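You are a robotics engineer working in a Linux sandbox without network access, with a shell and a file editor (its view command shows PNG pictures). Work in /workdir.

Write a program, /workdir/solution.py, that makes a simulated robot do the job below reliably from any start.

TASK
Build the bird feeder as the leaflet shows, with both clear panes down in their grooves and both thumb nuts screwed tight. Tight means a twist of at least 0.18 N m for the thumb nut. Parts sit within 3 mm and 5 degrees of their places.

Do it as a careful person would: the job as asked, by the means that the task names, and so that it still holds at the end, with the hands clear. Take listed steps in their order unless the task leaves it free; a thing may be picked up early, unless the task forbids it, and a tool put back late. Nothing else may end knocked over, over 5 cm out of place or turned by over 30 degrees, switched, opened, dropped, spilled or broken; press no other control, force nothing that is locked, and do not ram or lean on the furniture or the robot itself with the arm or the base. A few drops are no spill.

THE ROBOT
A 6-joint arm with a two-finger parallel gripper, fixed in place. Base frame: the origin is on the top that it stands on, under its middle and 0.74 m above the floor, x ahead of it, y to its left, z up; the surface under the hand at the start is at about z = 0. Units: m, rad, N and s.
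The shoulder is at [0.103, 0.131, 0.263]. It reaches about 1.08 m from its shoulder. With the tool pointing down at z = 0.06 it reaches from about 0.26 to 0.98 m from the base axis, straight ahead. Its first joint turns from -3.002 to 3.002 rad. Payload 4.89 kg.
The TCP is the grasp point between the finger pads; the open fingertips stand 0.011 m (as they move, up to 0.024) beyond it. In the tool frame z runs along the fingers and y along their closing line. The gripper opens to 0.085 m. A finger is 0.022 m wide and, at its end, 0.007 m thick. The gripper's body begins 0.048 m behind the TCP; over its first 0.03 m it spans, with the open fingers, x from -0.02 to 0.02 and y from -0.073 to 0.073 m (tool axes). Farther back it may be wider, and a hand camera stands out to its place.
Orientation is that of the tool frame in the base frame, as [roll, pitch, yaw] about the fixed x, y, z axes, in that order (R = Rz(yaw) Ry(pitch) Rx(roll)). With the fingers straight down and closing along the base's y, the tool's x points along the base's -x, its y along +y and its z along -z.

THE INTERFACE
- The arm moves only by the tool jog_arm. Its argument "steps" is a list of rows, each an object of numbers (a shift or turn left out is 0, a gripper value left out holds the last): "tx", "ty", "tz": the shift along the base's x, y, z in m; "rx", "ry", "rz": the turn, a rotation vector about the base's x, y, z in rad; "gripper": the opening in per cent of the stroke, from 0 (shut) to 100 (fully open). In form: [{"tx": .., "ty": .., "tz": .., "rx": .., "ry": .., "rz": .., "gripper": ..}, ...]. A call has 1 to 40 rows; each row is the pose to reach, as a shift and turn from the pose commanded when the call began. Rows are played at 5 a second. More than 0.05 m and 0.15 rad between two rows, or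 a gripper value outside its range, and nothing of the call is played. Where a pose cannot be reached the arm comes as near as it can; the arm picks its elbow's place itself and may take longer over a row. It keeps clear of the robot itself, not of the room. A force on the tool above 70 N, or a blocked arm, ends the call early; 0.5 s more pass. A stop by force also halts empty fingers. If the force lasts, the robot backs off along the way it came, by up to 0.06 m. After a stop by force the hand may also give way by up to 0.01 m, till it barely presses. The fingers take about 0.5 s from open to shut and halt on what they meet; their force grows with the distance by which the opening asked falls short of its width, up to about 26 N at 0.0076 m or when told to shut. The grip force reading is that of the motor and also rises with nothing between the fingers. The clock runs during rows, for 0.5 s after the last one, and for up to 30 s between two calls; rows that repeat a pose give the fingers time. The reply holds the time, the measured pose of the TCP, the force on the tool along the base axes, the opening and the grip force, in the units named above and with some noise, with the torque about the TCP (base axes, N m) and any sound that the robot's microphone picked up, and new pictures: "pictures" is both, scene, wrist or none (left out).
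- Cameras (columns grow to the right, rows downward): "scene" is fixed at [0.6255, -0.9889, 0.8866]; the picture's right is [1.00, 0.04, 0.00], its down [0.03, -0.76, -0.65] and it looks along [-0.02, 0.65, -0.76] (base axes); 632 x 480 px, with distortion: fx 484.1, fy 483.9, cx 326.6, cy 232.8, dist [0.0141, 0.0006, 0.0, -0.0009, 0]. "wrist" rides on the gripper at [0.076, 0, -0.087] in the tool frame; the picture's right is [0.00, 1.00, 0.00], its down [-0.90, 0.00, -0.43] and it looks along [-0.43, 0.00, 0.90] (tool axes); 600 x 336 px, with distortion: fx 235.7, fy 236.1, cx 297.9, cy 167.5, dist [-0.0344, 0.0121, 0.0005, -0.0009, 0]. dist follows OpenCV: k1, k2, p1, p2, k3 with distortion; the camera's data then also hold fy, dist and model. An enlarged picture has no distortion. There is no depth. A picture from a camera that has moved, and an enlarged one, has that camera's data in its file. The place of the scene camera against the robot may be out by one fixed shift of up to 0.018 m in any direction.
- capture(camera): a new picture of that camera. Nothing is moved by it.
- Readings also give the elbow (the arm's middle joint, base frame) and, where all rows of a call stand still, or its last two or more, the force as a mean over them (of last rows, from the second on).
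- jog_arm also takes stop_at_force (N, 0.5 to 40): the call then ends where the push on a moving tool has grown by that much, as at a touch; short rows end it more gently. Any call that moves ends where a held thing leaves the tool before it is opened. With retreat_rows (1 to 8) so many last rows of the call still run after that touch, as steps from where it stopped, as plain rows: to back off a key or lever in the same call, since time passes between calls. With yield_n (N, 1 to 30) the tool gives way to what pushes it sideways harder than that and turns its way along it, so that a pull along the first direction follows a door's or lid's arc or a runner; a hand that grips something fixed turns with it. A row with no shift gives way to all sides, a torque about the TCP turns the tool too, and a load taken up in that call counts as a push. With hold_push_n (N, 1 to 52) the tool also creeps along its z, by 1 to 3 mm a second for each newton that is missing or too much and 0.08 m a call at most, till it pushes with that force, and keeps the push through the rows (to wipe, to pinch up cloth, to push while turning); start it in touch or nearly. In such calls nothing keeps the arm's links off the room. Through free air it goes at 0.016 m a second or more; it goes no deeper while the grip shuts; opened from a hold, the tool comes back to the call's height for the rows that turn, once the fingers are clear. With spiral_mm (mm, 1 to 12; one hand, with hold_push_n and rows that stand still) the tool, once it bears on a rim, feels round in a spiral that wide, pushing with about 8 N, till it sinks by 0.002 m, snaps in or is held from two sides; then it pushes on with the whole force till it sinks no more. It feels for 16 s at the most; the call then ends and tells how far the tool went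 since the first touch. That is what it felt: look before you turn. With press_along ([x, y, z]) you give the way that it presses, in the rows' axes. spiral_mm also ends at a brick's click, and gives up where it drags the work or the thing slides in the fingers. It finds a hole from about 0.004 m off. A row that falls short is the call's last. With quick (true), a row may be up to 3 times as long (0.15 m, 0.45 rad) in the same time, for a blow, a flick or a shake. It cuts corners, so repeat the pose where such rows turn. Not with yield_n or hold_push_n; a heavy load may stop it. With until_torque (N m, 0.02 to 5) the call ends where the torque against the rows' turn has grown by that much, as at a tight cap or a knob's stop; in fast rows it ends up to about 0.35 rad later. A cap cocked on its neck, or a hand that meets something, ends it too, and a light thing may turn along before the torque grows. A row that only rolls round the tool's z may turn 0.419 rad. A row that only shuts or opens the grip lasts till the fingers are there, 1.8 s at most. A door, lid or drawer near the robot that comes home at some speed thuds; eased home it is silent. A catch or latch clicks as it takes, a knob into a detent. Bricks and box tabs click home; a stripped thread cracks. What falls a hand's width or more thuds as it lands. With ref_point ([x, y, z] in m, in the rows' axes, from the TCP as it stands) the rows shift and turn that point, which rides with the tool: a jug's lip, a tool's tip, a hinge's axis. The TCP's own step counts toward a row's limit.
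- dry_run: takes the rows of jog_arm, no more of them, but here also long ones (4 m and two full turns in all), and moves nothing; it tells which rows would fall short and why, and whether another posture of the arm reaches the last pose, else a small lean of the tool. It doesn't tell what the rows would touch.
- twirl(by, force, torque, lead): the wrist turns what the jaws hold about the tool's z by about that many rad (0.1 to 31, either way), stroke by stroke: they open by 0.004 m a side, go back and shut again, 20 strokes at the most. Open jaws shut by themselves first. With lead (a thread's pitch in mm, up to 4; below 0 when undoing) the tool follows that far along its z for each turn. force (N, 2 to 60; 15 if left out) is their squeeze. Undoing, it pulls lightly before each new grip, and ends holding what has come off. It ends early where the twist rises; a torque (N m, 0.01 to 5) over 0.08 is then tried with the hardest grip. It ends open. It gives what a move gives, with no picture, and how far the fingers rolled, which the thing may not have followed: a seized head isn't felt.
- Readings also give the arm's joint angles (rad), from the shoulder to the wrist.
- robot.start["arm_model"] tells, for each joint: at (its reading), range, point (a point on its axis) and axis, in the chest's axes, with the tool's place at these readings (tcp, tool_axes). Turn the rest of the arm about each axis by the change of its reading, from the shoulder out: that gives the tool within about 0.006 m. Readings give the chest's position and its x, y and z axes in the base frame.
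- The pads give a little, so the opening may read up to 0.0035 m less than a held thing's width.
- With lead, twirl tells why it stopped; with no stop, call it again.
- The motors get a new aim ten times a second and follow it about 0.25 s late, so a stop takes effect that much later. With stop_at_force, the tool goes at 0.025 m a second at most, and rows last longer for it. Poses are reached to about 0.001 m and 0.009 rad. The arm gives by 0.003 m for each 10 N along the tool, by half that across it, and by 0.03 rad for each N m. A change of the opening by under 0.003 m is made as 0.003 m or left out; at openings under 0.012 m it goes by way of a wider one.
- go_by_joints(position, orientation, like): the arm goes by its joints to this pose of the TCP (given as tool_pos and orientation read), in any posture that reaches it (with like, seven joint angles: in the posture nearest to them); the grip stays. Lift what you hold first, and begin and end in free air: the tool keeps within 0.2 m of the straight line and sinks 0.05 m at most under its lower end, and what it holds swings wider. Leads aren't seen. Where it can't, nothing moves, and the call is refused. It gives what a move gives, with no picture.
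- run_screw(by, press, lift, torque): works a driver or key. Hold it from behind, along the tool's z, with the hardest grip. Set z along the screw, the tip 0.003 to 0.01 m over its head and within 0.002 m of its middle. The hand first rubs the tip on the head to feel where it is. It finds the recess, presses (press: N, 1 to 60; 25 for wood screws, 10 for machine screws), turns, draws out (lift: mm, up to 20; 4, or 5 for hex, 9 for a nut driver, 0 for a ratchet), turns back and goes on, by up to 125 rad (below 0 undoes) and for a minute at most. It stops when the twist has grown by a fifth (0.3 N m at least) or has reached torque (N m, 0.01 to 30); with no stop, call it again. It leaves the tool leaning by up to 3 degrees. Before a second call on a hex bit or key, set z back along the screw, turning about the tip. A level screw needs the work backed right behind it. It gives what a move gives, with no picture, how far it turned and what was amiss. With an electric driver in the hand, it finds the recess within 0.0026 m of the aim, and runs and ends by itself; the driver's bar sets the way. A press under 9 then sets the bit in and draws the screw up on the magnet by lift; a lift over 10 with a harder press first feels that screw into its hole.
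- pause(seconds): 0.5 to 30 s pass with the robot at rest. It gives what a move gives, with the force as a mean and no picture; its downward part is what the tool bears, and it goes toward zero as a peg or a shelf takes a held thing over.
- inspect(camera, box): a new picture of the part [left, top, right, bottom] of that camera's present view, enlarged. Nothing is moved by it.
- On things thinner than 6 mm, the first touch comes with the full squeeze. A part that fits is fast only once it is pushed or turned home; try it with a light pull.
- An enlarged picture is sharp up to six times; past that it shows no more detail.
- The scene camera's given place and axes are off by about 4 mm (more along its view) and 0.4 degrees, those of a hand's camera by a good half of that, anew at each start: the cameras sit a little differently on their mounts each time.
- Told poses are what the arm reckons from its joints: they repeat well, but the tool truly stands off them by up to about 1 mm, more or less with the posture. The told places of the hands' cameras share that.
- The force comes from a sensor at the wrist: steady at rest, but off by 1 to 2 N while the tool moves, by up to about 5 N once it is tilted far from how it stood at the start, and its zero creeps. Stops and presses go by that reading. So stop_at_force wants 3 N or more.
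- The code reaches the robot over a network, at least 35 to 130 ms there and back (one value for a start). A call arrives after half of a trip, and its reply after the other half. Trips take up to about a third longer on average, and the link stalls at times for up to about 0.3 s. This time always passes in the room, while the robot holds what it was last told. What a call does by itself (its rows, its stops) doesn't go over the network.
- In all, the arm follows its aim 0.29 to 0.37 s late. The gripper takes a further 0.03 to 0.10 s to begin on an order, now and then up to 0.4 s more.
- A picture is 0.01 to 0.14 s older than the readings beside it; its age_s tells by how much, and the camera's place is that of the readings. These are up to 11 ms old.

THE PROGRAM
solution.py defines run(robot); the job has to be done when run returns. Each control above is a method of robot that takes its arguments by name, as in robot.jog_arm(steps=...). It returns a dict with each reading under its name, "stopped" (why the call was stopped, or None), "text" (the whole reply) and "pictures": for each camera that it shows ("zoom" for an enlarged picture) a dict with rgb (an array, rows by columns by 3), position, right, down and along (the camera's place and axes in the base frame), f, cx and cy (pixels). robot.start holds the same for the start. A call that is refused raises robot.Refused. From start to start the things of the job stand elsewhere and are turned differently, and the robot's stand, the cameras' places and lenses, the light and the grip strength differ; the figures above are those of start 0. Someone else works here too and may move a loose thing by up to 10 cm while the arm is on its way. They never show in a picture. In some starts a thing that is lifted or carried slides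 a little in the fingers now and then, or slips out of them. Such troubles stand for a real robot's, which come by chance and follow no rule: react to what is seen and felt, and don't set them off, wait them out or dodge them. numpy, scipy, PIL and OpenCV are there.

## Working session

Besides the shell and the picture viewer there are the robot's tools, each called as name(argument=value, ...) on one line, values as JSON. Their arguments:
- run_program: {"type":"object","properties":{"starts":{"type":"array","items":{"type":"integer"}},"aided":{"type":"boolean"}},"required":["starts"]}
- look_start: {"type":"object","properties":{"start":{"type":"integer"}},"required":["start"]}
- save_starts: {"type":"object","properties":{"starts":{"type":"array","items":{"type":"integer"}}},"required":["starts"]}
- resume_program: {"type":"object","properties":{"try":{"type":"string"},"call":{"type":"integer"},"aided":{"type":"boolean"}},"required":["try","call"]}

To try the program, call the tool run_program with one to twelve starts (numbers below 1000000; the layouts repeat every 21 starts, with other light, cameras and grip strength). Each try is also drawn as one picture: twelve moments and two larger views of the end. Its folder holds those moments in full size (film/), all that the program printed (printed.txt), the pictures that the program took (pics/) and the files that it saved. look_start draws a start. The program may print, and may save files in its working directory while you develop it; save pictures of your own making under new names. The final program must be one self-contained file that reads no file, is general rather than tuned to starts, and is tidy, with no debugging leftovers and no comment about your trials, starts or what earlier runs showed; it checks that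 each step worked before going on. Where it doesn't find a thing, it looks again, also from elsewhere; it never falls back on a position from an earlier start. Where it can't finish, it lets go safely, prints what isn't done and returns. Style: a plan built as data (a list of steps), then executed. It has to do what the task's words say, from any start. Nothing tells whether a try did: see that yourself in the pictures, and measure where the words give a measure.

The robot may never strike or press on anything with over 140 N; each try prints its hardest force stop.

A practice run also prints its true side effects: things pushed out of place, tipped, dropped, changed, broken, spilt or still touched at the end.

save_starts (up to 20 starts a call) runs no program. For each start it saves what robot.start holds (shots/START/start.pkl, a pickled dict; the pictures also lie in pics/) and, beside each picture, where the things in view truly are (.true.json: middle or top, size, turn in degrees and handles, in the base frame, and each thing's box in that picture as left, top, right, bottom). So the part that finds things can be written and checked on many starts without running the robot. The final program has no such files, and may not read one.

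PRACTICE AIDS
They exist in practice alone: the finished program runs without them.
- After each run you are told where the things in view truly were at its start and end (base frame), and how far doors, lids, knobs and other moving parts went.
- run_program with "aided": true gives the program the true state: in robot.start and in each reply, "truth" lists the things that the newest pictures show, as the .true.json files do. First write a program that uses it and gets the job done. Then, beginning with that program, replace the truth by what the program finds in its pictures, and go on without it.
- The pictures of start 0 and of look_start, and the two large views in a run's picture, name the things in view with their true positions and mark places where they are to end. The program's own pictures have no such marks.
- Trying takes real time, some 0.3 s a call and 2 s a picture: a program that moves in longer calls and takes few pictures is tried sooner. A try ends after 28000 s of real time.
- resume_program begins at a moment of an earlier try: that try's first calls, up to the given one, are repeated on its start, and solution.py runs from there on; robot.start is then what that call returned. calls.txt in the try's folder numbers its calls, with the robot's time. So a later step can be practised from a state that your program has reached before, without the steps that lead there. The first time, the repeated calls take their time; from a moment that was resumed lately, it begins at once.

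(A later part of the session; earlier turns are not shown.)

```bash
cd /workdir; cat src/00_head.py src/10_shapes.py src/20_kit.py src/30_views.py
```

```text
"""Builds the bird feeder of the leaflet with a six-joint arm, a parallel gripper and two cameras."""
import math
from dataclasses import dataclass, field
from functools import cache, cached_property

import cv2
import numpy as np
from scipy import ndimage
from scipy.spatial.transform import Rotation

MM = 0.001
DEG = math.pi / 180
UP = np.array([0.0, 0.0, 1.0])


class Trouble(Exception):
    """A step did not work out; the message says what was seen or felt."""


# ---------------------------------------------------------------- geometry

def unit(v):
    v = np.asarray(v, float)
    return v / np.maximum(np.linalg.norm(v, axis=-1, keepdims=True), 1e-12)


def rot(vector):
    return cv2.Rodrigues(np.asarray(vector, float))[0]


def rotvec(matrix):
    return Rotation.from_matrix(matrix).as_rotvec()


def pose(position=(0, 0, 0), turn=None):
    T = np.eye(4)
    T[:3, 3] = position
    if turn is not None:
        T[:3, :3] = turn
    return T


def flat(x=0.0, y=0.0, z=0.0, yaw=0.0):
    return pose((x, y, z), rot(UP * yaw))


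def inverse(T):
    return pose(-T[:3, :3].T @ T[:3, 3], T[:3, :3].T)


def apply(T, points):
    return np.asarray(points, float) @ T[:3, :3].T + T[:3, 3]


def shifted(T, by):
    return pose(T[:3, 3] + by, T[:3, :3])


def yaw_of(T):
    return math.atan2(T[1, 0], T[0, 0])


def tilt_of(T):
    return math.acos(np.clip(T[2, 2], -1, 1))


def wrap(angle, period=2 * math.pi):
    return (angle + period / 2) % period - period / 2


def heading(angle):
    return np.array([math.cos(angle), math.sin(angle), 0.0])


def apart(A, B):
    """Distance and angle between two poses."""
    return np.linalg.norm(A[:3, 3] - B[:3, 3]), np.linalg.norm(rotvec(A[:3, :3] @ B[:3, :3].T))


def aligned(T, like, turns):
    """Of the poses in which a thing with that many like sides looks as at T, the one turned nearest to `like`."""
    off = yaw_of(inverse(T) @ like)
    return T @ flat(yaw=off - wrap(off, 2 * math.pi / turns) if turns else off)


def between(A, B, share):
    turn = rot(rotvec(B[:3, :3] @ A[:3, :3].T) * share)
    return pose(A[:3, 3] + (B[:3, 3] - A[:3, 3]) * share, turn @ A[:3, :3])


def straight(A, B, step=0.045, turn=0.135):
    """Poses from A (left out) to B, at most so far apart."""
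    distance, angle = apart(A, B)
    count = max(1, math.ceil(max(distance / step, angle / turn)))
    return [between(A, B, (i + 1) / count) for i in range(count)]


def hand(position, facing, lean=0.0):
    """Tool pose with the fingers down, the camera looking toward `facing`, the fingertips leaning that way."""
    ahead = heading(facing)
    side = np.cross(UP, ahead)
    return pose(position, rot(-side * lean) @ np.column_stack([-ahead, side, -UP]))


# ---------------------------------------------------------------- shapes

ALONG_X = np.array([[0.0, 0, 1], [1, 0, 0], [0, 1, 0]])
ALONG_Y = np.array([[1.0, 0, 0], [0, 0, -1], [0, 1, 0]])
FACES = 18


class Shape:
    """Convex solids and the edges that show on them. Sizes are given in mm and kept in m."""

    def __init__(self, colour=None, spacing=3.0):
        self.colour, self.spacing = colour, spacing
        self.solids = np.zeros((0, FACES, 4))       # outward normal and offset of each face
        self.edges = np.zeros((0, 7))               # point, direction, signed radius of a round flank
        self.skin = np.zeros((0, 3))                # points all over the surface
        self.paint = {}                             # colour: points that show it

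    def line(self, a, b, radius=0.0):
        a, b = np.array(a, float), np.array(b, float)
        count = max(1, int(np.linalg.norm(b - a) / self.spacing + 0.37))
        points = a + (b - a) * ((np.arange(count) + 0.5) / count)[:, None]
        rest = np.tile([*unit(b - a), radius * MM], (count, 1))
        self.edges = np.vstack([self.edges, np.hstack([points * MM, rest])])
        return self

    def path(self, *points):
            self.line(a, b)
        return self

    def ring(self, centre, radius, axes=np.eye(3), count=None):
        count = count or max(16, int(2 * math.pi * radius / self.spacing))
        angles = (np.arange(count) + 0.5) * 2 * math.pi / count
        out = np.column_stack([np.cos(angles), np.sin(angles), np.zeros(count)])
        rows = [(out @ axes.T * radius + centre) * MM, np.cross(UP, out) @ axes.T, np.zeros((count, 1))]
        self.edges = np.vstack([self.edges, np.hstack(rows)])
        return self

    def prism(self, outline, low, high, axes=np.eye(3), edges=True, painted=True):
        """A convex, anticlockwise outline drawn out along the third of the axes."""
        outline = np.array(outline, float)
        foot, top = (np.column_stack([outline, np.full(len(outline), h)]) @ axes.T for h in (low, high))
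        normals = unit(np.cross(np.roll(foot, -1, 0) - foot, axes[:, 2]))
        faces = [[*n, n @ p * MM] for n, p in zip(normals, foot)]
        faces += [[*-axes[:, 2], -low * MM]] + [[*axes[:, 2], high * MM]] * (FACES - 1 - len(outline))
        self.solids = np.concatenate([self.solids, [faces]])
        middle = (foot.mean(0) + top.mean(0)) / 2
        skin = []
        for i in range(len(outline)):
            if edges:
                self.line(foot[i - 1], foot[i]).line(top[i - 1], top[i]).line(foot[i], top[i])
            across = np.linspace(foot[i - 1], foot[i], int(np.linalg.norm(foot[i] - foot[i - 1]) / 9) + 1, False)
            for rise in np.linspace(0, high - low, int((high - low) / 9) + 2):
                skin.append(across + rise * axes[:, 2])
            skin += [(across + foot.mean(0)) / 2 + rise * axes[:, 2] for rise in (0, high - low)]
        skin = np.vstack(skin)
        self.skin = np.vstack([self.skin, skin * MM])
        if painted:
            some = skin[np.random.default_rng(0).permutation(len(skin))[:40]]
            self.painted(self.colour, (middle + 0.75 * (some - middle)) * MM)
        return self

    def box(self, x, y, z, **how):
        (x0, x1), (y0, y1) = sorted(x), sorted(y)
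        return self.prism([(x0, y0), (x1, y0), (x1, y1), (x0, y1)], *z, **how)

    def cylinder(self, centre, radius, low, high, axes=np.eye(3), rims=(0, 1), flanks=True, painted=True):
        angles = np.arange(FACES - 2) * 2 * math.pi / (FACES - 2)
        outline = np.column_stack([np.cos(angles), np.sin(angles)]) * radius + centre
        self.prism(outline, low, high, axes, edges=False, painted=painted)
        ends = [axes @ (*centre, h) for h in (low, high)]
        for rim in rims:
            self.ring(ends[rim], radius, axes)
        return self.line(*ends, radius).line(*ends, -radius) if flanks else self

    def add(self, other, T):
        edges = np.hstack([apply(T, other.edges[:, :3]), other.edges[:, 3:6] @ T[:3, :3].T, other.edges[:, 6:]])
        self.edges = np.vstack([self.edges, edges])
        self.solids = np.concatenate([self.solids, other.solids_at(T)])
        self.skin = np.vstack([self.skin, apply(T, other.skin)])
        for colour, points in other.paint.items():
            self.painted(colour, apply(T, points))
        return self

    def painted(self, colour, points):
        self.paint[colour] = np.vstack([self.paint.get(colour, points[:0]), points])

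    @cached_property
    def bounds(self):
        return self.skin.min(0), self.skin.max(0)

    def footprint(self, T):
        return cv2.convexHull(apply(T, self.skin)[:, :2].astype(np.float32) * 1000)

    def solids_at(self, T):
        normals = self.solids[..., :3] @ T[:3, :3].T
        return np.concatenate([normals, (self.solids[..., 3] + normals @ T[:3, 3])[..., None]], -1)

    def outline(self, T, eye):
        """Edge points and their directions at the pose T, with round flanks as seen from the eye."""
        points, along, radius = apply(T, self.edges[:, :3]), self.edges[:, 3:6] @ T[:3, :3].T, self.edges[:, 6:]
        toward = eye - points
        toward -= along * np.sum(toward * along, 1, keepdims=True)
        near = np.minimum(abs(radius) / np.maximum(np.linalg.norm(toward, axis=1, keepdims=True), 1e-9), 1)
        toward = unit(toward)
        return points + abs(radius) * near * toward + radius * np.sqrt(1 - near ** 2) * np.cross(along, toward), along


def crossed(eye, points, solids, grow):
    """For each solid and point, whether the way from the eye to the point runs through the grown solid."""
    room = (solids[..., 3] + grow - solids[..., :3] @ eye).astype(np.float32)[..., None]
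    speed = (solids[..., :3] @ (points - eye).T).astype(np.float32)
    when = room / np.where(abs(speed) < 1e-9, np.float32(1e-9), speed)
    enter = np.where(speed <= -1e-9, when, 0).max(1)
    leave = np.where(speed > -1e-9, when, 1).min(1)
    return np.maximum(enter, 0) < np.minimum(leave, 1)


def hidden(eye, points, solids, grow=-0.3 * MM):
    """Which of the points the solids hide from the eye."""
    if not len(solids) or not len(points):
        return np.zeros(len(points), bool)
    middle = points.mean(0, keepdims=True)
    near = crossed(eye, middle, solids, np.linalg.norm(points - middle, axis=1).max() + max(grow, 0))[:, 0]
    return crossed(eye, points, solids[near], grow).any(0)


def distances(points, solids):
    """How far each point is outside the nearest solid (never more than the true distance)."""
    if not len(solids) or not len(points):
        return np.ones(len(points))
    return (solids[..., :3] @ points.T - solids[..., 3:]).max(1).min(0)


# ---------------------------------------------------------------- the kit

def floor_shape():
    s = Shape("brown", 4).box((-160, 160), (-100, 100), (0, 18), edges=False)
    for k in (1, -1):
        s.line((-148, 100 * k, 18), (148, 100 * k, 18)).line((160 * k, -88, 18), (160 * k, 88, 18))
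        s.cylinder((70 * k, 0), 3.9, 18, 168, rims=(1,), painted=False)
        s.cylinder((25 * k, 0), 3, 18, 24, rims=(1,), flanks=False, painted=False)
        s.box((54.7 * k, 60.5 * k), (-45, 45), (18, 24), painted=False)
        s.box((79.5 * k, 85.4 * k), (-45, 45), (18, 24), painted=False)
        s.ring((128 * k, 45 * k, 18), 6.1).ring((128 * k, -45 * k, 18), 21.1)
        for j in (1, -1):
            for x, y, top in (((60.3, 82), (72.8, 78.3), 41.7), ((60.3, 82), (91.5, 97.6), 41.7),
                              ((76, 82), (78.3, 91.5), 41.7), ((60.3, 76), (78.3, 91.5), 30)):
                s.box(np.multiply(x, k), np.multiply(y, j), (18, top), painted=False)
    return s


def leaflet_shape():
    """The leaning sheet with its printed grid, and the room behind it."""
    s = Shape(spacing=10)
    rise = np.array([0, math.sin(30 * DEG), math.cos(30 * DEG)])
    s.prism([(0.5, 0), (190, 0), (154, 266)], -213, 213, ALONG_X, edges=False, painted=False)
    lines = [((-213, v), (213, v)) for v in (0, 7, 96, 186, 274, 307)]
    lines += [((u, 0), (u, 307)) for u in (-213, 213)] + [((u, 7), (u, 274)) for u in (-205, -123, 41, 205)]
    lines += [((u, 96), (u, 274)) for u in (-41, 123)]
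    for ends in lines:
        s.line(*[(u, 0, 0) + rise * v for u, v in ends])
    return s


def gable_shape():
    """The grooves are in the face toward +y."""
    s = Shape("wood").prism([(-50, 0), (50, 0), (50, 85), (14, 110), (-14, 110), (-50, 85)], -9, 9, ALONG_Y)
    for k in (1, -1):
        near, far = (33.8 * k, 96.3), (38.2 * k, 93.2)
        s.path((near[0], 9, 20), *[(x, y, z) for (x, z), y in ((near, 9), (near, 4), (far, 4), (far, 9))],
               (far[0], 9, 20))
    return s.ring((0, 0, 110), 4.4)


def roof_shape():
    s = Shape("green").box((-95, 95), (-14, 14), (38.3, 58))
    s.prism([(14, 38.3), (68, 0), (70.2, 7.2), (14, 45.5)], -95, 95, ALONG_X, edges=False)
    s.prism([(-68, 0), (-14, 38.3), (-14, 45.5), (-70.2, 7.2)], -95, 95, ALONG_X, edges=False)
    for k in (1, -1):
        s.path((95, 14 * k, 45.5), (95, 70.2 * k, 7.2), (-95, 70.2 * k, 7.2), (-95, 14 * k, 45.5), (95, 14 * k, 45.5))
        s.ring((70 * k, 0, 58), 4.4)
    return s


def perch_rack_shape():
    s = Shape("wood").box((-55, 55), (-40, 40), (0, 4))
    for x in ((-55, -45), (45, 55)):
        for y in ((-40, -28.3), (-15.7, 15.7), (28.3, 40)):
            s.box(x, y, (4, 21.3))
    return s


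def peg_block_shape():
    return Shape("wood").box((-45, 45), (-20, 20), (0, 25)).ring((24, 0, 25), 7.3).ring((-24, 0, 25), 7.3)


def stand_shape():
    s = Shape("wood").box((-45, 45), (-95, 95), (0, 6))
    for slot, half in ((-72, 9.8), (-15, 9.8), (35, 2.3), (75, 2.3)):
        for k in (1, -1):
            s.box((-45, 45), (slot + k * half, slot + k * (half + 6.8)), (6, 26), painted=False)
    return s


@dataclass(eq=False)
class Kind:
    """A sort of thing. Its origin is under its middle, and the fingers close along its y."""
    name: str
    shape: Shape
    turns: int = 2              # it looks the same at this many turns about z; 0 if it is round
    width: float = 0.0          # between the fingers
    tips: float = 0.0           # height on it down to which the fingertips go
    offsets: tuple = (0.0,)     # places along its x where it may be taken
    holds: tuple = ()           # (kind, pose) of what a holder comes with


WEDGE = Kind("seed wedge", Shape("wood").prism([(-20, 0), (20, 0), (20, 12), (0, 26), (-20, 12)], -45, 45, ALONG_X),
             2, 40 * MM, 3.5 * MM, (22 * MM,))
PERCH = Kind("perch", Shape("wood").cylinder((0, 6), 6, -74.5, 74.5, ALONG_X), 2, 12 * MM, -2 * MM)
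DISH = Kind("water dish", Shape("blue").cylinder((0, 0), 24.8, 16, 33.6).ring((0, 0, 33.6), 21.7)
            .cylinder((0, 0), 20.6, 0, 16, rims=(0,)), 0, 50 * MM, 18 * MM)
PEG = Kind("suet peg", Shape("red", 2).cylinder((0, 0), 6, 0, 79.2), 0, 12 * MM, 58 * MM)
ROLL = Kind("suet roll", Shape("wood", 1.5).cylinder((0, 0), 23, 0, 43.4).ring((0, 0, 43.4), 7.5), 0, 46 * MM, 19 * MM)
GABLE = Kind("gable", gable_shape(), 1, 18 * MM, 88 * MM)
PANE = Kind("pane", Shape("glass").box((-65, 65), (-1.5, 1.5), (0, 76)), 2, 3 * MM, 56 * MM)
ROOF = Kind("roof", roof_shape(), 2, 28 * MM, 47 * MM)
WASHER = Kind("washer", Shape("black", 1.5).cylinder((0, 0), 11, 0.4, 8.6).ring((0, 0, 8.2), 4.5),
              0, 22 * MM, 1.5 * MM)
NUT = Kind("thumb nut", Shape("brass", 1.5).cylinder((0, 0), 13.5, 5.8, 15.2, rims=(0,)).ring((0, 0, 16), 12.65)
           .ring((0, 0, 16), 4.8).cylinder((0, 0), 8, 0, 6, rims=(), flanks=False, painted=False), 0, 27 * MM, 6 * MM)

FLOOR = Kind("feeder floor", floor_shape())
LEAFLET = Kind("leaflet", leaflet_shape(), 1)
PEG_BLOCK = Kind("peg block", peg_block_shape(), holds=tuple((PEG, flat(x * MM, 0, 5 * MM)) for x in (24, -24)))
PERCH_RACK = Kind("perch rack", perch_rack_shape(), holds=tuple((PERCH, flat(0, y * MM, 14 * MM)) for y in (22, -22)))
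STAND = Kind("gable stand", stand_shape(), 1, holds=tuple(
    (kind, flat(0, y * MM, 6 * MM)) for kind, y in ((GABLE, -72), (GABLE, -15), (PANE, 35), (PANE, 75))))


# ---------------------------------------------------------------- pictures

# Hue and its spread in degrees, then the least and the most depth of colour.
COLOURS = {"brown": (47, 8, 0.28, 0.9), "wood": (62, 11, 0.13, 0.65), "red": (14, 14, 0.65, 9),
           "blue": (-138, 22, 0.25, 9), "green": (132, 25, 0.2, 9), "brass": (75, 14, 0.7, 9),
           "glass": (-175, 35, 0.07, 0.25)}


def ramp(values, none, full):
    return np.clip((values - none) / (full - none), 0, 1)


def twisted(T, twist):
    """T after a small shift and turn in its own axes."""
    return T @ pose(twist[:3], rot(twist[3:]))


def told_place(picture):
    left, _, right = np.linalg.svd(np.column_stack([picture[name] for name in ("right", "down", "along")]))
    return pose(picture["position"], left @ right)


class Mount:
    """How a camera sits on what carries it: as told, and the correction that has been found for that."""

    def __init__(self, told):
        self.told, self.twist = told, np.zeros(6)


class View:
    """A picture with its camera. `screens` are the solids of the robot that block its sight."""

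    def __init__(self, picture, mount, carrier, screens):
        self.told, self.mount, self.screens = carrier @ mount.told, mount, screens
        self.focal = np.array([picture["f"], picture.get("fy", picture["f"])], float)
        self.middle = np.array([picture["cx"], picture["cy"]], float) - 0.5
        self.dist = np.array(picture.get("dist", np.zeros(5)), float)
        self.rgb = np.ascontiguousarray(picture["rgb"])
        self.size = np.array(self.rgb.shape[1::-1])
        self.maps = {}

    @property
    def camera(self):
        return twisted(self.told, self.mount.twist)

    @property
    def eye(self):
        return self.camera[:3, 3]

    def project(self, points):
        """Pixels of the points, and whether they lie in the picture."""
        local = apply(inverse(self.camera), points)
        depth = np.maximum(local[..., 2], 0.005)
        x, y = local[..., 0] / depth, local[..., 1] / depth
        if self.dist.any():
            k1, k2, p1, p2, k3 = self.dist
            r = np.minimum(x * x + y * y, 4)
            gain = 1 + r * (k1 + r * (k2 + r * k3))
            x, y = x * gain + 2 * p1 * x * y + p2 * (r + 2 * x * x), y * gain + 2 * p2 * x * y + p1 * (r + 2 * y * y)
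        pixels = np.stack([x, y], -1) * self.focal + self.middle
        return pixels, (local[..., 2] > 0.02) & np.all((pixels > 1) & (pixels < self.size - 2), -1)

    def on_level(self, pixels, height):
        """Where the rays through the pixels meet a level plane."""
        plain = (np.reshape(pixels, (-1, 1, 2)) - self.middle) / self.focal
        plain = cv2.undistortPoints(plain, np.eye(3), self.dist).reshape(-1, 2)
        rays = np.column_stack([plain, np.ones(len(plain))]) @ self.camera[:3, :3].T
        return self.eye + rays * (height - self.eye[2]) / np.minimum(rays[:, 2:], -1e-3)

    def sees(self, points, solids=()):
        seen = self.project(points)[1]
        seen[seen] = ~hidden(self.eye, points[seen], self.screens, grow=1.5 * MM)
        seen[seen] = ~hidden(self.eye, points[seen], solids)
        return seen

    def tones(self, blur):
        """The picture as log brightness and two log colour ratios, which shade and exposure hardly change."""
        if blur not in self.maps:
            logs = np.log(cv2.GaussianBlur(self.rgb.astype(np.float32), (0, 0), blur) + 14)
            self.maps[blur] = logs @ np.array([[0.3, 1, 0], [0.5, -1, 1], [0.2, 0, -1]], np.float32)
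        return self.maps[blur]

    def share(self, colour):
        """How much each pixel is of that colour, judged against the grey of the table."""
        if "hue" not in self.maps:
            tones = self.tones(0.8)
            some = tones[::3, ::3].reshape(-1, 3)
            some = some[some[:, 0] > min(math.log(60), np.median(some[:, 0]))]
            grey = np.array([np.median(some[:, 0]), 0, 0])
            for within in (0.3, 0.15, 0.08):
                near = some[np.linalg.norm(some[:, 1:] - grey[1:], axis=1) < within]
                grey = np.median(near, 0) if len(near) > 200 else grey
            light, red, yellow = np.moveaxis(tones - grey.astype(np.float32), -1, 0)
            self.maps.update(light=light, hue=np.arctan2(yellow, red) / DEG, depth=np.hypot(red, yellow))
        if colour not in self.maps:
            if colour == "black":
                share = ramp(self.maps["light"], -0.4, -0.75) * ramp(self.maps["depth"], 0.3, 0.15)
            else:
                hue, spread, least, most = COLOURS[colour]
                share = ramp(abs(wrap(self.maps["hue"] - hue, 360)), spread * 1.7, spread)
                share *= ramp(self.maps["depth"], least / 2, least) * ramp(self.maps["depth"], most * 1.4, most)
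            self.maps[colour] = share.astype(np.float32)
        return self.maps[colour]

    def edginess(self, spread):
        """For eight directions, how clear an edge runs that way within `spread` pixels."""
        if ("edges", spread) not in self.maps:
            tones = self.tones(0.8)
            across, down = (cv2.Sobel(tones, cv2.CV_32F, *way, scale=1 / 8) for way in ((1, 0), (0, 1)))
            xx, xy, yy = (np.sum(a * b, -1) for a, b in ((across, across), (across, down), (down, down)))
            strength, twice = (xx + yy) / (xx + yy + 0.04 ** 2), np.arctan2(2 * xy, xx - yy)
            disc = cv2.getStructuringElement(cv2.MORPH_ELLIPSE, (2 * spread + 1,) * 2)
            maps = [strength * np.maximum(-np.cos(twice - k * math.pi / 4), 0) ** 2 for k in range(8)]
            maps = np.array([cv2.GaussianBlur(cv2.dilate(m, disc), (0, 0), 0.5 + spread / 2) for m in maps])
            self.maps["edges", spread] = (maps - 0.5 * np.roll(maps, 4, 0)).astype(np.float16)
        return self.maps["edges", spread]

    def cells(self, points):
        """Row and column of each point, held within the picture."""
        pixels = np.clip(np.rint(self.project(points)[0]), 0, self.size - 1).astype(int)
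        return pixels[..., 1], pixels[..., 0]

    def edge_offsets(self, points, along, reach):
        """Looks for an edge across each point, up to `reach` m to either side.

        Returns its offset (m), its weight, and the direction in space that this offset measures.
        """
        pixels = self.project(points)[0]
        slope = np.stack([(self.project(points + step * 1e-5)[0] - pixels) / 1e-5 for step in np.eye(3)], -1)
        tangent = np.einsum("nij,nj->ni", slope, along)
        length = np.linalg.norm(tangent, axis=1)
        tangent = unit(tangent)
        normal = tangent[:, ::-1] * [1, -1]
        measure = np.einsum("ni,nij->nj", normal, slope)
        scale = np.linalg.norm(measure, axis=1)
        span = np.maximum(reach * scale, 2.0)[:, None]
        stride = 0.5 if np.median(span) < 8 else 1.0
        count = int(min(np.percentile(span, 80), 60) / stride) + 3
        steps = np.arange(-count, count + 1) * stride
        tones = self.tones(0.8 if stride < 1 else 1.3)
        profile = 0
        for aside in (-2, 0, 2):
            at = ((pixels + tangent * aside * stride)[:, None] + normal[:, None] * steps[:, None]).astype(np.float32)
            profile = profile + cv2.remap(tones, at, None, cv2.INTER_LINEAR, borderMode=cv2.BORDER_REPLICATE) / 3
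        change = np.linalg.norm(profile[:, 2:] - profile[:, :-2], axis=-1) / (2 * stride)
        before, here, after = change[:, :-2], change[:, 1:-1], change[:, 2:]
        steps = steps[2:-2]
        strength = here ** 2 / (here ** 2 + 0.03 ** 2)
        worth = strength * np.exp(-(steps / span) ** 2) * ((here >= before) & (here > after) & (abs(steps) <= span))
        best = np.arange(len(points)), worth.argmax(1)
        bend = np.minimum(before[best] + after[best] - 2 * here[best], -1e-6)
        offset = steps[best[1]] + stride * np.clip((before[best] - after[best]) / (2 * bend), -0.5, 0.5)
        weight = strength[best] * (worth[best] > 0.03) * np.minimum(length / scale * 1.5, 1)
        return offset / scale, weight, measure / scale[:, None], scale


@dataclass
class Fit:
    T: np.ndarray
    match: float            # share of the edges in sight that were found where the pose puts them
    count: int              # edge points in sight
    colour: float = 0.0     # how much more of the thing's colour lies on it than around it

    @property
    def score(self):
        return self.match + self.colour


def fit(shape, T, views, freedom, reach=4 * MM, others=(), mount=None, level=False):
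    """Moves a shape from the pose T onto the edges in the views.

    `freedom` is how far it may plausibly shift and turn along its own axes, `others` are solids that may hide it.
    With `level` these axes are upright, however the thing lies. With `mount`, that camera's seat is fitted too.
    """
    if level and tilt_of(T) > 1e-6:
        lying = pose(turn=T[:3, :3])
        found = fit(Shape().add(shape, lying), pose(T[:3, 3]), views, freedom, reach, others)
        return Fit(found.T @ lying, found.match, found.count)
    spread = np.maximum(np.concatenate([freedom, [3 * MM] * 3 + [0.3 * DEG] * 3 if mount else np.zeros(6)]), 1e-8)
    state = np.concatenate([np.zeros(6), mount.twist if mount else np.zeros(6)])
    start, sight, match, count = T, [None] * len(views), 0.0, 0
    reaches = [reach] * 2 + [max(reach * 0.7 ** k, 0.8 * MM) for k in range(1, 9)]
    for turn, reach in enumerate(reaches):
        rows = []
        for i, view in enumerate(views):
            points, along = shape.outline(T, view.eye)
            if turn % 4 == 0:
                sight[i] = view.sees(points, np.concatenate([shape.solids_at(T), np.reshape(others, (-1, FACES, 4))]))
            points, along = points[sight[i]], along[sight[i]]
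            if len(points):
                offset, weight, measure, scale = view.edge_offsets(points, along, reach)
                moves = [sign * part @ F[:3, :3] for sign, F in ((1, T), (-1, view.camera))
                         for part in (measure, np.cross(points - F[:3, 3], measure))]
                rows.append(np.column_stack([offset, weight, 0.08 * MM + 0.4 / scale, *moves]))
        if not rows:
            return Fit(T, 0.0, 0)
        rows = np.vstack(rows)
        offset, weight, noise, moves = rows[:, 0], rows[:, 1], rows[:, 2], rows[:, 3:] * spread
        change = np.zeros(12)
        for _ in range(4):
            trust = weight / (1 + ((offset - moves @ change) / (noise + reach / 4)) ** 2) ** 2 / (3 * noise) ** 2
            change = np.linalg.solve(moves.T * trust @ moves + np.eye(12), moves.T @ (trust * offset) - state / spread)
        state += change * spread
        T = twisted(start, state[:6])
        if mount:
            mount.twist = state[6:].copy()
        match = float(np.mean((abs(offset - moves @ change) < 2.5 * noise) & (weight > 0.08)))
        count = len(rows)
    return Fit(T, match, count)
```

```bash
cd /workdir; cat src/35_search.py src/40_body.py src/45_arm.py src/50_bench.py src/55_plan.py src/60_routes.py
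```

```text
# ---------------------------------------------------------------- finding things

NO_SOLIDS = np.zeros((0, FACES, 4))
ON_TABLE = np.array([10 * MM, 10 * MM, 0, 0, 0, 5 * DEG])


def thinned(rows, most):
    return rows[np.linspace(0, len(rows) - 1, min(most, len(rows))).astype(int)]


def square(radius, step):
    """Level offsets on a grid."""
    ticks = np.arange(-math.ceil(radius / step), math.ceil(radius / step) + 1) * step
    return np.stack([*np.meshgrid(ticks, ticks, indexing="ij"), np.zeros((len(ticks),) * 2)], -1)


def surround(skin):
    """Points on the table just outside a thing."""
    ways = np.array([heading(a) for a in np.arange(24) * 15 * DEG])
    corners = skin[np.argmax(skin @ ways.T, 0)] * [1, 1, 0] + ways * 7 * MM
    return np.vstack([corners + (np.roll(corners, 1, 0) - corners) * k for k in (0, 0.33, 0.67)])


def likeness(shape, T, views, others, offsets=np.zeros((1, 3)), slack=2 * MM):
    """How well the shape's edges and its colours agree with the views, at T moved by each of the offsets."""
    solids = np.concatenate([shape.solids_at(T), others])
    around = surround(apply(T, shape.skin))
    total, weights = np.zeros((2, len(offsets))), 0.0
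    for view in views:
        points, along = (thinned(rows, 160) for rows in shape.outline(T, view.eye))
        seen = view.sees(points, solids)
        if seen.sum() < 12:
            continue
        points, along = points[seen], along[seen]
        scale = view.focal[0] / np.linalg.norm(points.mean(0) - view.eye)
        tangent = view.project(points + along * 1e-4)[0] - view.project(points)[0]
        way = np.rint(np.arctan2(tangent[:, 1], tangent[:, 0]) * 8 / math.pi).astype(int) % 8
        edges = view.edginess(int(2 ** np.clip(round(math.log2(slack * scale)), 0, 4)))
        edges = edges[(way, *view.cells(points + offsets[:, None]))].mean(1, dtype=np.float32)
        colours = []
        for colour, paint in shape.paint.items():
            inside, outside = apply(T, thinned(paint, 40)), around[view.sees(around, solids)]
            inside = inside[view.sees(inside, others)]
            if len(inside) > 4 and (colour != "glass" or len(shape.paint) == 1):
                shares = [view.share(colour)[view.cells(p + offsets[:, None])].sum(1) / max(len(p), 1)
                          for p in (inside, outside)]
                colours.append(shares[0] - shares[1])
        weight = seen.mean() * min(scale, 1000)
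        total += weight * np.array([edges, np.mean(colours, 0) if colours else edges])
        weights += weight
    return total / max(weights, 1e-9)


def spots(shape, rest, views, others, centre, radius, most):
    """Places near the centre where the views show the shape's colour."""
    paint = apply(rest, shape.paint[shape.colour])
    size = np.ptp(apply(rest, shape.skin)[:, :2], axis=0).min()
    step = float(np.clip(size / 5, 5 * MM, 15 * MM))
    grid = square(radius + size, step) + [*centre[:2], paint[:, 2].mean()]
    points = grid.reshape(-1, 3)
    shown, looks = np.zeros(len(points)), np.zeros(len(points))
    for view in views:
        seen = view.project(points)[1]
        share = view.share(shape.colour)[view.cells(points)] * seen
        tinted = share > 0.2
        behind = view.eye + (points[tinted] - view.eye) * view.eye[2] / (view.eye[2] - points[0, 2])
        seen[tinted] = view.sees(behind, others)
        weight = seen / np.linalg.norm(points - view.eye, axis=1) ** 2
        shown, looks = shown + share * weight, looks + weight
    shown = (shown / np.maximum(looks, 1e-9)).reshape(grid.shape[:2])
    shown = ndimage.gaussian_filter(shown, size / 4 / step) - 0.7 * ndimage.gaussian_filter(shown, size / step)
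    within = np.linalg.norm(grid[..., :2] - centre[:2], axis=-1) < radius + size / 2
    peaks = np.argwhere((shown == ndimage.maximum_filter(shown, 5)) & (shown > 0.05) & within)
    return [grid[i, j] * [1, 1, 0] for i, j in sorted(peaks, key=lambda p: -shown[tuple(p)])[:most]]


def match_near(shape, rest, yaws, views, others, place, radius):
    """The best fit of the shape, resting as `rest` and turned by one of the yaws, around a place."""
    views = sorted((v for v in views if v.sees(place[None] + UP * 0.01, others)[0] or radius > 0.05),
                   key=lambda v: np.linalg.norm(v.eye - place))[:4]
    step, pitch = max(2.5 * MM, radius / 7), yaws[1] - yaws[0] if len(yaws) > 1 else 0.0
    while True:
        offsets, trials = square(radius, step).reshape(-1, 3), []
        for yaw in yaws:
            score = likeness(shape, flat(*place, yaw) @ rest, views, others, offsets, step * 0.7).sum(0)
            trials.append((score.max(), place + offsets[score.argmax()], yaw))
        _, place, yaw = max(trials, key=lambda trial: trial[0])
        if step < 4.5 * MM:
            break
        radius, step, yaws = 3.5 * step, step / 3, np.unique(yaw + pitch * np.linspace(-1, 1, 5))
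    found = fit(shape, flat(*place, yaw) @ rest, views, ON_TABLE, max(1.5 * step, 4 * MM), others, level=True)
    found.colour = likeness(shape, found.T, views, others)[1, 0]
    return found


def search(shape, turns, views, others, centre, radius, rest=np.eye(4), most=6):
    """Fits of the shape on the table within the radius of the centre, the best first."""
    size = np.linalg.norm(apply(rest, shape.skin)[:, :2], axis=1).max()
    yaws = np.arange(0, 2 * math.pi / turns, max(7 * MM / size, 5 * DEG)) if turns else [0.0]
    fits = [match_near(shape, rest, yaws, views, others, place, max(0.55 * size, 12 * MM))
            for place in spots(shape, rest, views, others, centre, radius, most)]
    return sorted(fits, key=lambda found: -found.score)


# ---------------------------------------------------------------- the robot's body

STROKE = 85 * MM
LENS = np.array([0.076, 0.0, -0.087])           # the wrist camera in the tool frame
PIVOT = np.array([0.06, 0.0, 0.263])            # where the first two joint axes cross
UPPER_ARM, FOREARM, SIDESTEP, WRIST, HAND = 0.425, 0.392, 0.134, 0.1, 0.242
PEDESTAL = Kind("robot's stand", Shape().cylinder((0, 0), 128, 0, 20).box((-135, 152), (-222, 137), (68, 102))
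                .cylinder((60, 0), 80, 102, 330))


def tip_of(gap):
    """How far the fingertips stand beyond the TCP at an opening."""
    return math.sqrt((57 * MM) ** 2 - (gap / 2 - 5.9 * MM) ** 2) - 32.4 * MM


@cache
def hand_shape(gap_mm):
    """The gripper with its camera in the tool frame. The first five solids are those that the camera sees."""
    half, tip = gap_mm / 2, tip_of(gap_mm * MM) / MM
    s = Shape()
    for k in (1, -1):
        finger = [(half, tip - 38), (half + 12.5, tip - 38), (half + 12.5, tip - 19), (half + 7.5, tip), (half, tip)]
        links = [(12, -85), (66 + half / 6, -85), (66 + half / 6, -60), (half + 34, tip - 46), (half + 14, tip - 34),
                 (half + 2, tip - 38)]
        for outline, width in ((finger, 11), (links, 19.5)):
            s.prism([(k * y, z) for y, z in outline][::k], -width, width, ALONG_X)
    s.prism([(-38, -84), (38, -84), (38, -68), (19, -48), (-19, -48), (-38, -68)], -20, 20, ALONG_X)
    s.box((-54, -30), (-18, 18), (-120, -84)).cylinder((0, 0), 38, -200, -84)
    s.prism([(73, -116), (96, -105), (85, -83), (62, -94)], -14, 14, ALONG_Y)
    return s.prism([(37, -127), (68, -112), (68, -103), (37, -117)], -6, 6, ALONG_Y)


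class Posture:
    """How the arm stands with the tool at T. It is false where the arm can't stand so."""

    def __init__(self, T):
        self.T, self.wrist = T, T[:3, 3] - HAND * T[:3, 2]
        radius = max(math.hypot(*(self.wrist - PIVOT)[:2]), SIDESTEP)
        self.swing = math.atan2(*(self.wrist - PIVOT)[1::-1]) - math.asin(SIDESTEP / radius)
        self.ahead, self.side = heading(self.swing), heading(self.swing + math.pi / 2)
        self.link = unit(np.cross(T[:3, 2], self.side))
        self.knuckle = self.wrist - WRIST * self.link - SIDESTEP * self.side
        cosine = (np.sum((self.knuckle - PIVOT) ** 2) - UPPER_ARM ** 2 - FOREARM ** 2) / (2 * UPPER_ARM * FOREARM)
        self.bend = math.acos(np.clip(cosine, -1, 1))
        self.roll = math.atan2(T[:3, 1] @ self.link, -T[:3, 0] @ self.link)
        self.spare = min(radius - np.clip(0.645 - self.wrist[2], 0.21, 0.295),
                         math.hypot(*(T[:3, 3] - PIVOT)[:2]) - 0.125)

    def __bool__(self):
        return bool(self.spare > 0 and 0.15 < self.bend < 2.8 and abs(self.roll) < 3.02 and abs(self.swing) < 2.9)

    def strain(self):
        """Grows toward the ends of the arm's range."""
        return 12 * max(0.5 - self.bend, 0) + 4 * max(abs(self.roll) - 2.7, 0) + 60 * max(0.02 - self.spare, 0)

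    def balls(self):
        """Centres and radii that cover the links."""
        out, down = self.knuckle - PIVOT, self.T[:3, 2]
        rise = math.atan2(out[2], out @ self.ahead)
        rise += math.atan2(FOREARM * math.sin(self.bend), UPPER_ARM + FOREARM * math.cos(self.bend))
        elbow = PIVOT + UPPER_ARM * (self.ahead * math.cos(rise) + UP * math.sin(rise))
        aside = SIDESTEP * self.side
        links = ((PIVOT + aside, elbow + aside, 0.062, 9), (elbow + aside, elbow, 0.065, 3),
                 (elbow, self.knuckle, 0.05, 12), (self.knuckle, self.knuckle + aside, 0.05, 4),
                 (self.knuckle + aside - 0.02 * self.link, self.wrist, 0.048, 4),
                 (self.wrist - 0.02 * down, self.wrist + 0.06 * down, 0.048, 3))
        balls = np.vstack([np.linspace([*a, size], [*b, size], count) for a, b, size, count in links])
        return balls[:, :3], balls[:, 3]


# ---------------------------------------------------------------- moving and looking

class Arm:
    """Drives the robot and keeps its latest readings."""

    def __init__(self, robot):
        self.robot = robot
        pictures = self.note(robot.start)["pictures"]
        self.mounts = {"wrist": Mount(inverse(self.T) @ told_place(pictures["wrist"])),
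                       "scene": Mount(told_place(pictures["scene"]))}

    def note(self, reply, aim=None):
        """Takes in a reply. Rows count from the commanded pose, which is tracked through the readings."""
        self.T = pose(reply["tool_pos"], Rotation.from_euler("xyz", reply["orientation"]).as_matrix())
        self.gap, self.stopped = reply["finger_gap"], reply["stopped"]
        self.force = np.array(reply["contact_force"])
        if aim is None or self.stopped or apart(aim, self.T)[0] > 6 * MM:
            self.aim, self.moves = self.T, 1
        elif apart(aim, self.aim)[0] > 3 * MM and np.linalg.norm(self.force) < 4:
            self.moves += 1
            self.aim = between(aim, self.T, max(1 / self.moves, 0.12))
        else:
            self.aim = aim
        return reply

    def rows(self, poses, opening=None):
        names = ("tx", "ty", "tz", "rx", "ry", "rz")
        grip = {} if opening is None else {"gripper": float(np.clip(100 * opening / STROKE, 0, 100))}
        moves = ([*T[:3, 3] - self.aim[:3, 3], *rotvec(T[:3, :3] @ self.aim[:3, :3].T)] for T in poses)
        return [{**dict(zip(names, map(float, move))), **grip} for move in moves]

    def move(self, *poses, opening=None, step=0.045, **options):
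        """Goes through the poses in straight pieces. Returns whether it got there unstopped."""
        path = [T for A, B in zip((self.aim,) + poses, poses) for T in straight(A, B, step)]
        path.append(path[-1])
        while path:
            part, path = path[:38], path[38:]
            self.note(self.robot.jog_arm(steps=self.rows(part, opening), **options), part[-1])
            if self.stopped:
                return False
            path = path and straight(self.aim, path[0]) + path[1:]
        return True

    def grip(self, opening):
        self.note(self.robot.jog_arm(steps=self.rows([self.aim] * 2, opening)), self.aim)

    def feel(self, push, spiral):
        """Presses downward and feels round in a spiral until what is held sinks in."""
        self.note(self.robot.jog_arm(steps=self.rows([self.aim] * 2), hold_push_n=push, spiral_mm=spiral / MM,
                                     press_along=[0.0, 0.0, -1.0]))

    def view(self, camera, picture):
        screens = hand_shape(round(self.gap / MM)).solids_at(self.T)
        if camera == "wrist":
            return View(picture, self.mounts[camera], self.T, screens[:5])
        return View(picture, self.mounts[camera], np.eye(4), screens)

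    def look(self, camera="wrist"):
        return self.view(camera, self.robot.capture(camera=camera)["pictures"][camera])

    def look_closer(self, wide, points, camera="wrist"):
        """An enlarged view of these points in the present wide view."""
        pixels = np.clip(wide.project(points)[0], 0, wide.size)
        half = wide.size / 2 * np.clip((np.ptp(pixels, axis=0) / wide.size).max() * 1.15, 1 / 6, 0.9)
        middle = np.clip((pixels.min(0) + pixels.max(0)) / 2, half, wide.size - half)
        box = [int(v) for v in (*(middle - half), *(middle + half))]
        return self.view(camera, self.robot.inspect(camera=camera, box=box)["pictures"]["zoom"])


# ---------------------------------------------------------------- what stands where

@dataclass(eq=False)
class Thing:
    kind: Kind
    local: np.ndarray           # its pose on its carrier
    carrier: "Thing" = None     # the holder or the feeder floor that it moves with; None on the table

    @property
    def T(self):
        return self.carrier.T @ self.local if self.carrier else self.local

    @property
    def place(self):
        return self.T[:3, 3]

    def put(self, T, carrier=None):
        self.local, self.carrier = inverse(carrier.T) @ T if carrier else T, carrier


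def filled(kind):
    """The shape of a kind together with what it holds."""
    shape = Shape((kind.holds[0][0] if kind.holds else kind).shape.colour).add(kind.shape, np.eye(4))
    for part, T in kind.holds:
        shape.add(part.shape, T)
    return shape


class Bench:
    """All that has been found on the table."""

    def __init__(self):
        self.pedestal = Thing(PEDESTAL, np.eye(4))
        self.things = [self.pedestal]

    def add(self, kind, T):
        thing = Thing(kind, T)
        self.things += [thing] + [Thing(part, local, thing) for part, local in kind.holds]
        return thing

    def all(self, kind):
        return [thing for thing in self.things if thing.kind is kind]

    def load(self, carrier):
        return [thing for thing in self.things if thing.carrier is carrier]

    def solids(self, without=()):
        return np.concatenate([thing.kind.shape.solids_at(thing.T) for thing in self.things if thing not in without])

    def vacant(self, shape, T, without=()):
        """Whether the shape at T keeps off the places of the things that stand on the table."""
        own = shape.footprint(T)
        others = [t.kind.shape.footprint(t.T) for t in self.things[1:] if not t.carrier and t not in without]
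        return all(cv2.intersectConvexConvex(own, other)[0] < 0.2 * min(map(cv2.contourArea, (own, other)))
                   for other in others)

    def room(self, points, radii=0.0, without=(), far=0.03):
        """How far balls around the points keep from everything on the table, up to `far`."""
        radii = np.broadcast_to(radii, len(points))
        for thing in self.things:
            if thing not in without:
                shape, local = thing.kind.shape, apply(inverse(thing.T), points)
                outside = np.maximum(shape.bounds[0] - local, local - shape.bounds[1]).max(1)
                near = outside - radii < far
                if near.any():
                    gaps = np.maximum(distances(local[near], shape.solids), outside[near])
                    far = min(far, np.min(gaps - radii[near]))
        return far

    def hand_room(self, T, gap, without=()):
        """The room around hand and arm; the fingertips may come closer to what lies under them."""
        stance = Posture(T)
        if not stance:
            return -1.0
        skin = hand_shape(round(gap / MM)).skin
        points = apply(T, skin) + np.outer(skin[:, 2] > 5 * MM, UP) * 5 * MM
        centres, radii = stance.balls()
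        return min(points[:, 2].min(), np.min(centres[:, 2] - radii), self.room(points, 0.0, without),
                   self.room(centres, radii, (self.pedestal, *without)))


# ---------------------------------------------------------------- the leaflet's steps

@dataclass
class Step:
    """A part and its place on the feeder floor, in mm and degrees."""
    kind: Kind
    place: tuple            # x, y, z and turn
    entry: float            # height of the part where it first meets what guides it
    rolls: tuple = (0,)     # how it may be rolled about its length while it is set down

    @property
    def seat(self):
        return flat(*np.multiply(self.place[:3], MM), self.place[3] * DEG)

    @property
    def settings(self):
        """The poses in which the part may be let go of."""
        return [self.seat @ pose(UP * (4 * MM + self.kind.width / 2 * abs(math.sin(roll * DEG))), rot((roll * DEG, 0, 0)))
                @ pose(UP * -4 * MM) for roll in self.rolls]

    @property
    def travel(self):
        return (self.entry - self.place[2]) * MM


def pair(kind, x, y, z, turn, entry):
    return [Step(kind, (x, y, z, turn), entry), Step(kind, (-x, -y, z, turn + 180), entry)]


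PLAN = [Step(WEDGE, (0, 0, 18, 0), 24, rolls=(7, -7)),      # upright, the hand's camera would meet a rod
        *pair(PERCH, 0, 85, 30, 0, 42),
        *pair(DISH, 128, -45, 6.2, 0, 18),
        *pair(PEG, 128, 45, 5, 0, 18),
        *pair(ROLL, 128, 45, 18, 0, 85),
        *pair(GABLE, 70, 0, 18, 90, 169),
        *pair(PANE, 0, 36, 30, 0, 115),
        Step(ROOF, (0, 0, 89.7, 0), 131),
        *pair(WASHER, 70, 0, 148, 0, 169),
        *pair(NUT, 70, 0, 156.8, 0, 169)]


# ---------------------------------------------------------------- ways and grips

LEANS = np.array([0, 10, -10, 20, -20, 30, -30, 38, -38, 46, -46]) * DEG
HOVER = 12 * MM


def within_reach(T):
    """T, drawn in or pushed out just so far that the arm can stand there."""
    out = unit((T[:3, 3] - PIVOT) * [1, 1, 0])
    out *= 1 if Posture(T).spare <= 0 else -1
    return next((U for U in (shifted(T, out * far) for far in np.arange(0, 0.25, 0.01)) if Posture(U)), T)


def sweep(A, B, height):
    """Level poses round the robot from over A to over B, with the last joint turning the way that is open to it."""
    ends, leans = [], []
    for T in (A, B):
        stance, out = Posture(T), T[:3, 3] - PIVOT
        about = stance.swing - stance.roll
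        facing = about + wrap(math.atan2(-T[0, 1], T[1, 1]) - about)
        ends.append(np.array([math.atan2(out[1], out[0]), math.hypot(*out[:2]), facing]))
        leans.append(pose(turn=rot(-UP * facing) @ T[:3, :3]))
    strides = 0.035 / max(ends[0][1], ends[1][1]), 0.035, 0.13
    count = int(max(*abs(ends[1] - ends[0]) / strides, apart(*leans)[1] / 0.1)) + 1
    for share in np.linspace(0, 1, count + 1):
        angle, radius, facing = ends[0] + (ends[1] - ends[0]) * share
        yield within_reach(flat(*(PIVOT + heading(angle) * radius)[:2], height, facing) @ between(*leans, share))


def route(bench, A, B, gap, held, lowest):
    """Up from A, across as low as is clear, and down to B; None if there is no such way."""
    without = (held,) if held else ()
    load = apply(held.local, held.kind.shape.skin) if held else None

    def clear(start, poses, margin):
        roll = Posture(start).roll
        for T in poses:
            roll, before = Posture(T).roll, roll
            if abs(roll - before) > 1 or bench.hand_room(T, gap, without) < margin:
                return False
            if held and bench.room(apply(T, load), 0.0, without) < margin:
                return False
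        return True

    for height in np.arange(max(min(A[2, 3], B[2, 3]), lowest), 0.46, 0.02):
        level = list(sweep(A, B, height))
        level = [level[0]] + [T for U, V in zip(level, level[1:]) for T in straight(U, V, 0.04)]
        up, down = straight(A, level[0], 0.03), straight(level[-1], B, 0.03)
        if clear(level[0], level, 18 * MM) and clear(A, up, 1 * MM) and clear(level[-1], down, 1 * MM):
            return [level[0], *level, level[-1], B]
    return None


def grip_pose(kind, lean, offset):
    """The tool in the frame of a part that it holds with that lean, so far behind the part's middle."""
    corner = 7 * MM * np.clip(lean / (20 * DEG), -1, 1)
    H = hand((-offset, 0, kind.tips + (11 * MM - abs(corner)) * abs(math.sin(lean))), 0, lean)
    return shifted(H, -H[:3, :3] @ (corner, 0, tip_of(kind.width)))


@dataclass
class Transfer:
    """How a part is taken and set down."""
    turn: np.ndarray        # turns the part's frame into the one that the grip is laid out in
    inhand: np.ndarray      # that frame in the tool's
    opening: float
    way: np.ndarray         # the direction from which the hand comes, and in which the part is lifted
    seat: np.ndarray        # where that frame is set down, on its carrier
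    release: float          # the opening at letting go
    cost: float

    def take(self, part):
        return part.T @ self.turn @ inverse(self.inhand)


def stances(bench, kind, poses, without, ways):
    """For tool poses at a part: the cost, the index, the opening and the way in of each that has room."""
    found = []
    for index, T in enumerate(poses):
        options = []
        for play in (16 * MM, 9 * MM) if Posture(T) else ():
            gap = kind.width + play
            for slant, way in enumerate(ways(T)):
                room = bench.hand_room(T, gap, without)
                for back in (0.03, 0.06):
                    room = room > 0 and min(room, bench.hand_room(shifted(T, way * back), gap, without))
                if room > 2 * MM:
                    options.append((0.8 * max(6 - room / MM, 0) + (play < 10 * MM) + slant, index, gap, way))
                    break
            if options and options[0][0] < 1:
                break
        if options:
            cost, *rest = min(options, key=lambda option: option[0])
            found.append((cost + Posture(T).strain(), *rest))
    return found


def transfers(bench, part, carrier, seats, leans=LEANS):
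    """Ways to bring a part to one of the seats on the carrier, the easiest first."""
    kind, found = part.kind, []
    turns = [flat(yaw=yaw) for yaw in np.linspace(0, 2 * math.pi, 2 if kind.turns else 24, endpoint=False)]
    rim = [T for T in turns if abs((part.T @ T)[2, 1]) < 0.3]
    for lean in leans:
        effort = abs(lean) / (10 * DEG)
        if found and effort > min(transfer.cost for transfer in found) + 1:
            break
        for offset in kind.offsets:
            grip = grip_pose(kind, lean, offset)
            takes = [part.T @ turn @ grip for turn in rim]
            picks = stances(bench, kind, takes, (), lambda T: [UP] + [-T[:3, 2]] * (not part.carrier))
            ends = [seat @ turn for seat in seats for turn in turns] if picks else []
            puts = [(carrier.T if carrier else np.eye(4)) @ end @ grip for end in ends]
            for put_cost, j, release, _ in stances(bench, kind, puts, (part,), lambda T: [UP]):
                for take_cost, i, opening, way in picks:
                    if kind.turns != 1 or np.allclose(rim[i], turns[j % 2]):
                        twist = abs(Posture(takes[i]).roll - Posture(puts[j]).roll)
                        cost = effort + take_cost + put_cost + 0.2 * twist
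                        found.append(Transfer(rim[i], inverse(grip), opening, way, ends[j], release, cost))
    return sorted(found, key=lambda transfer: transfer.cost)
```

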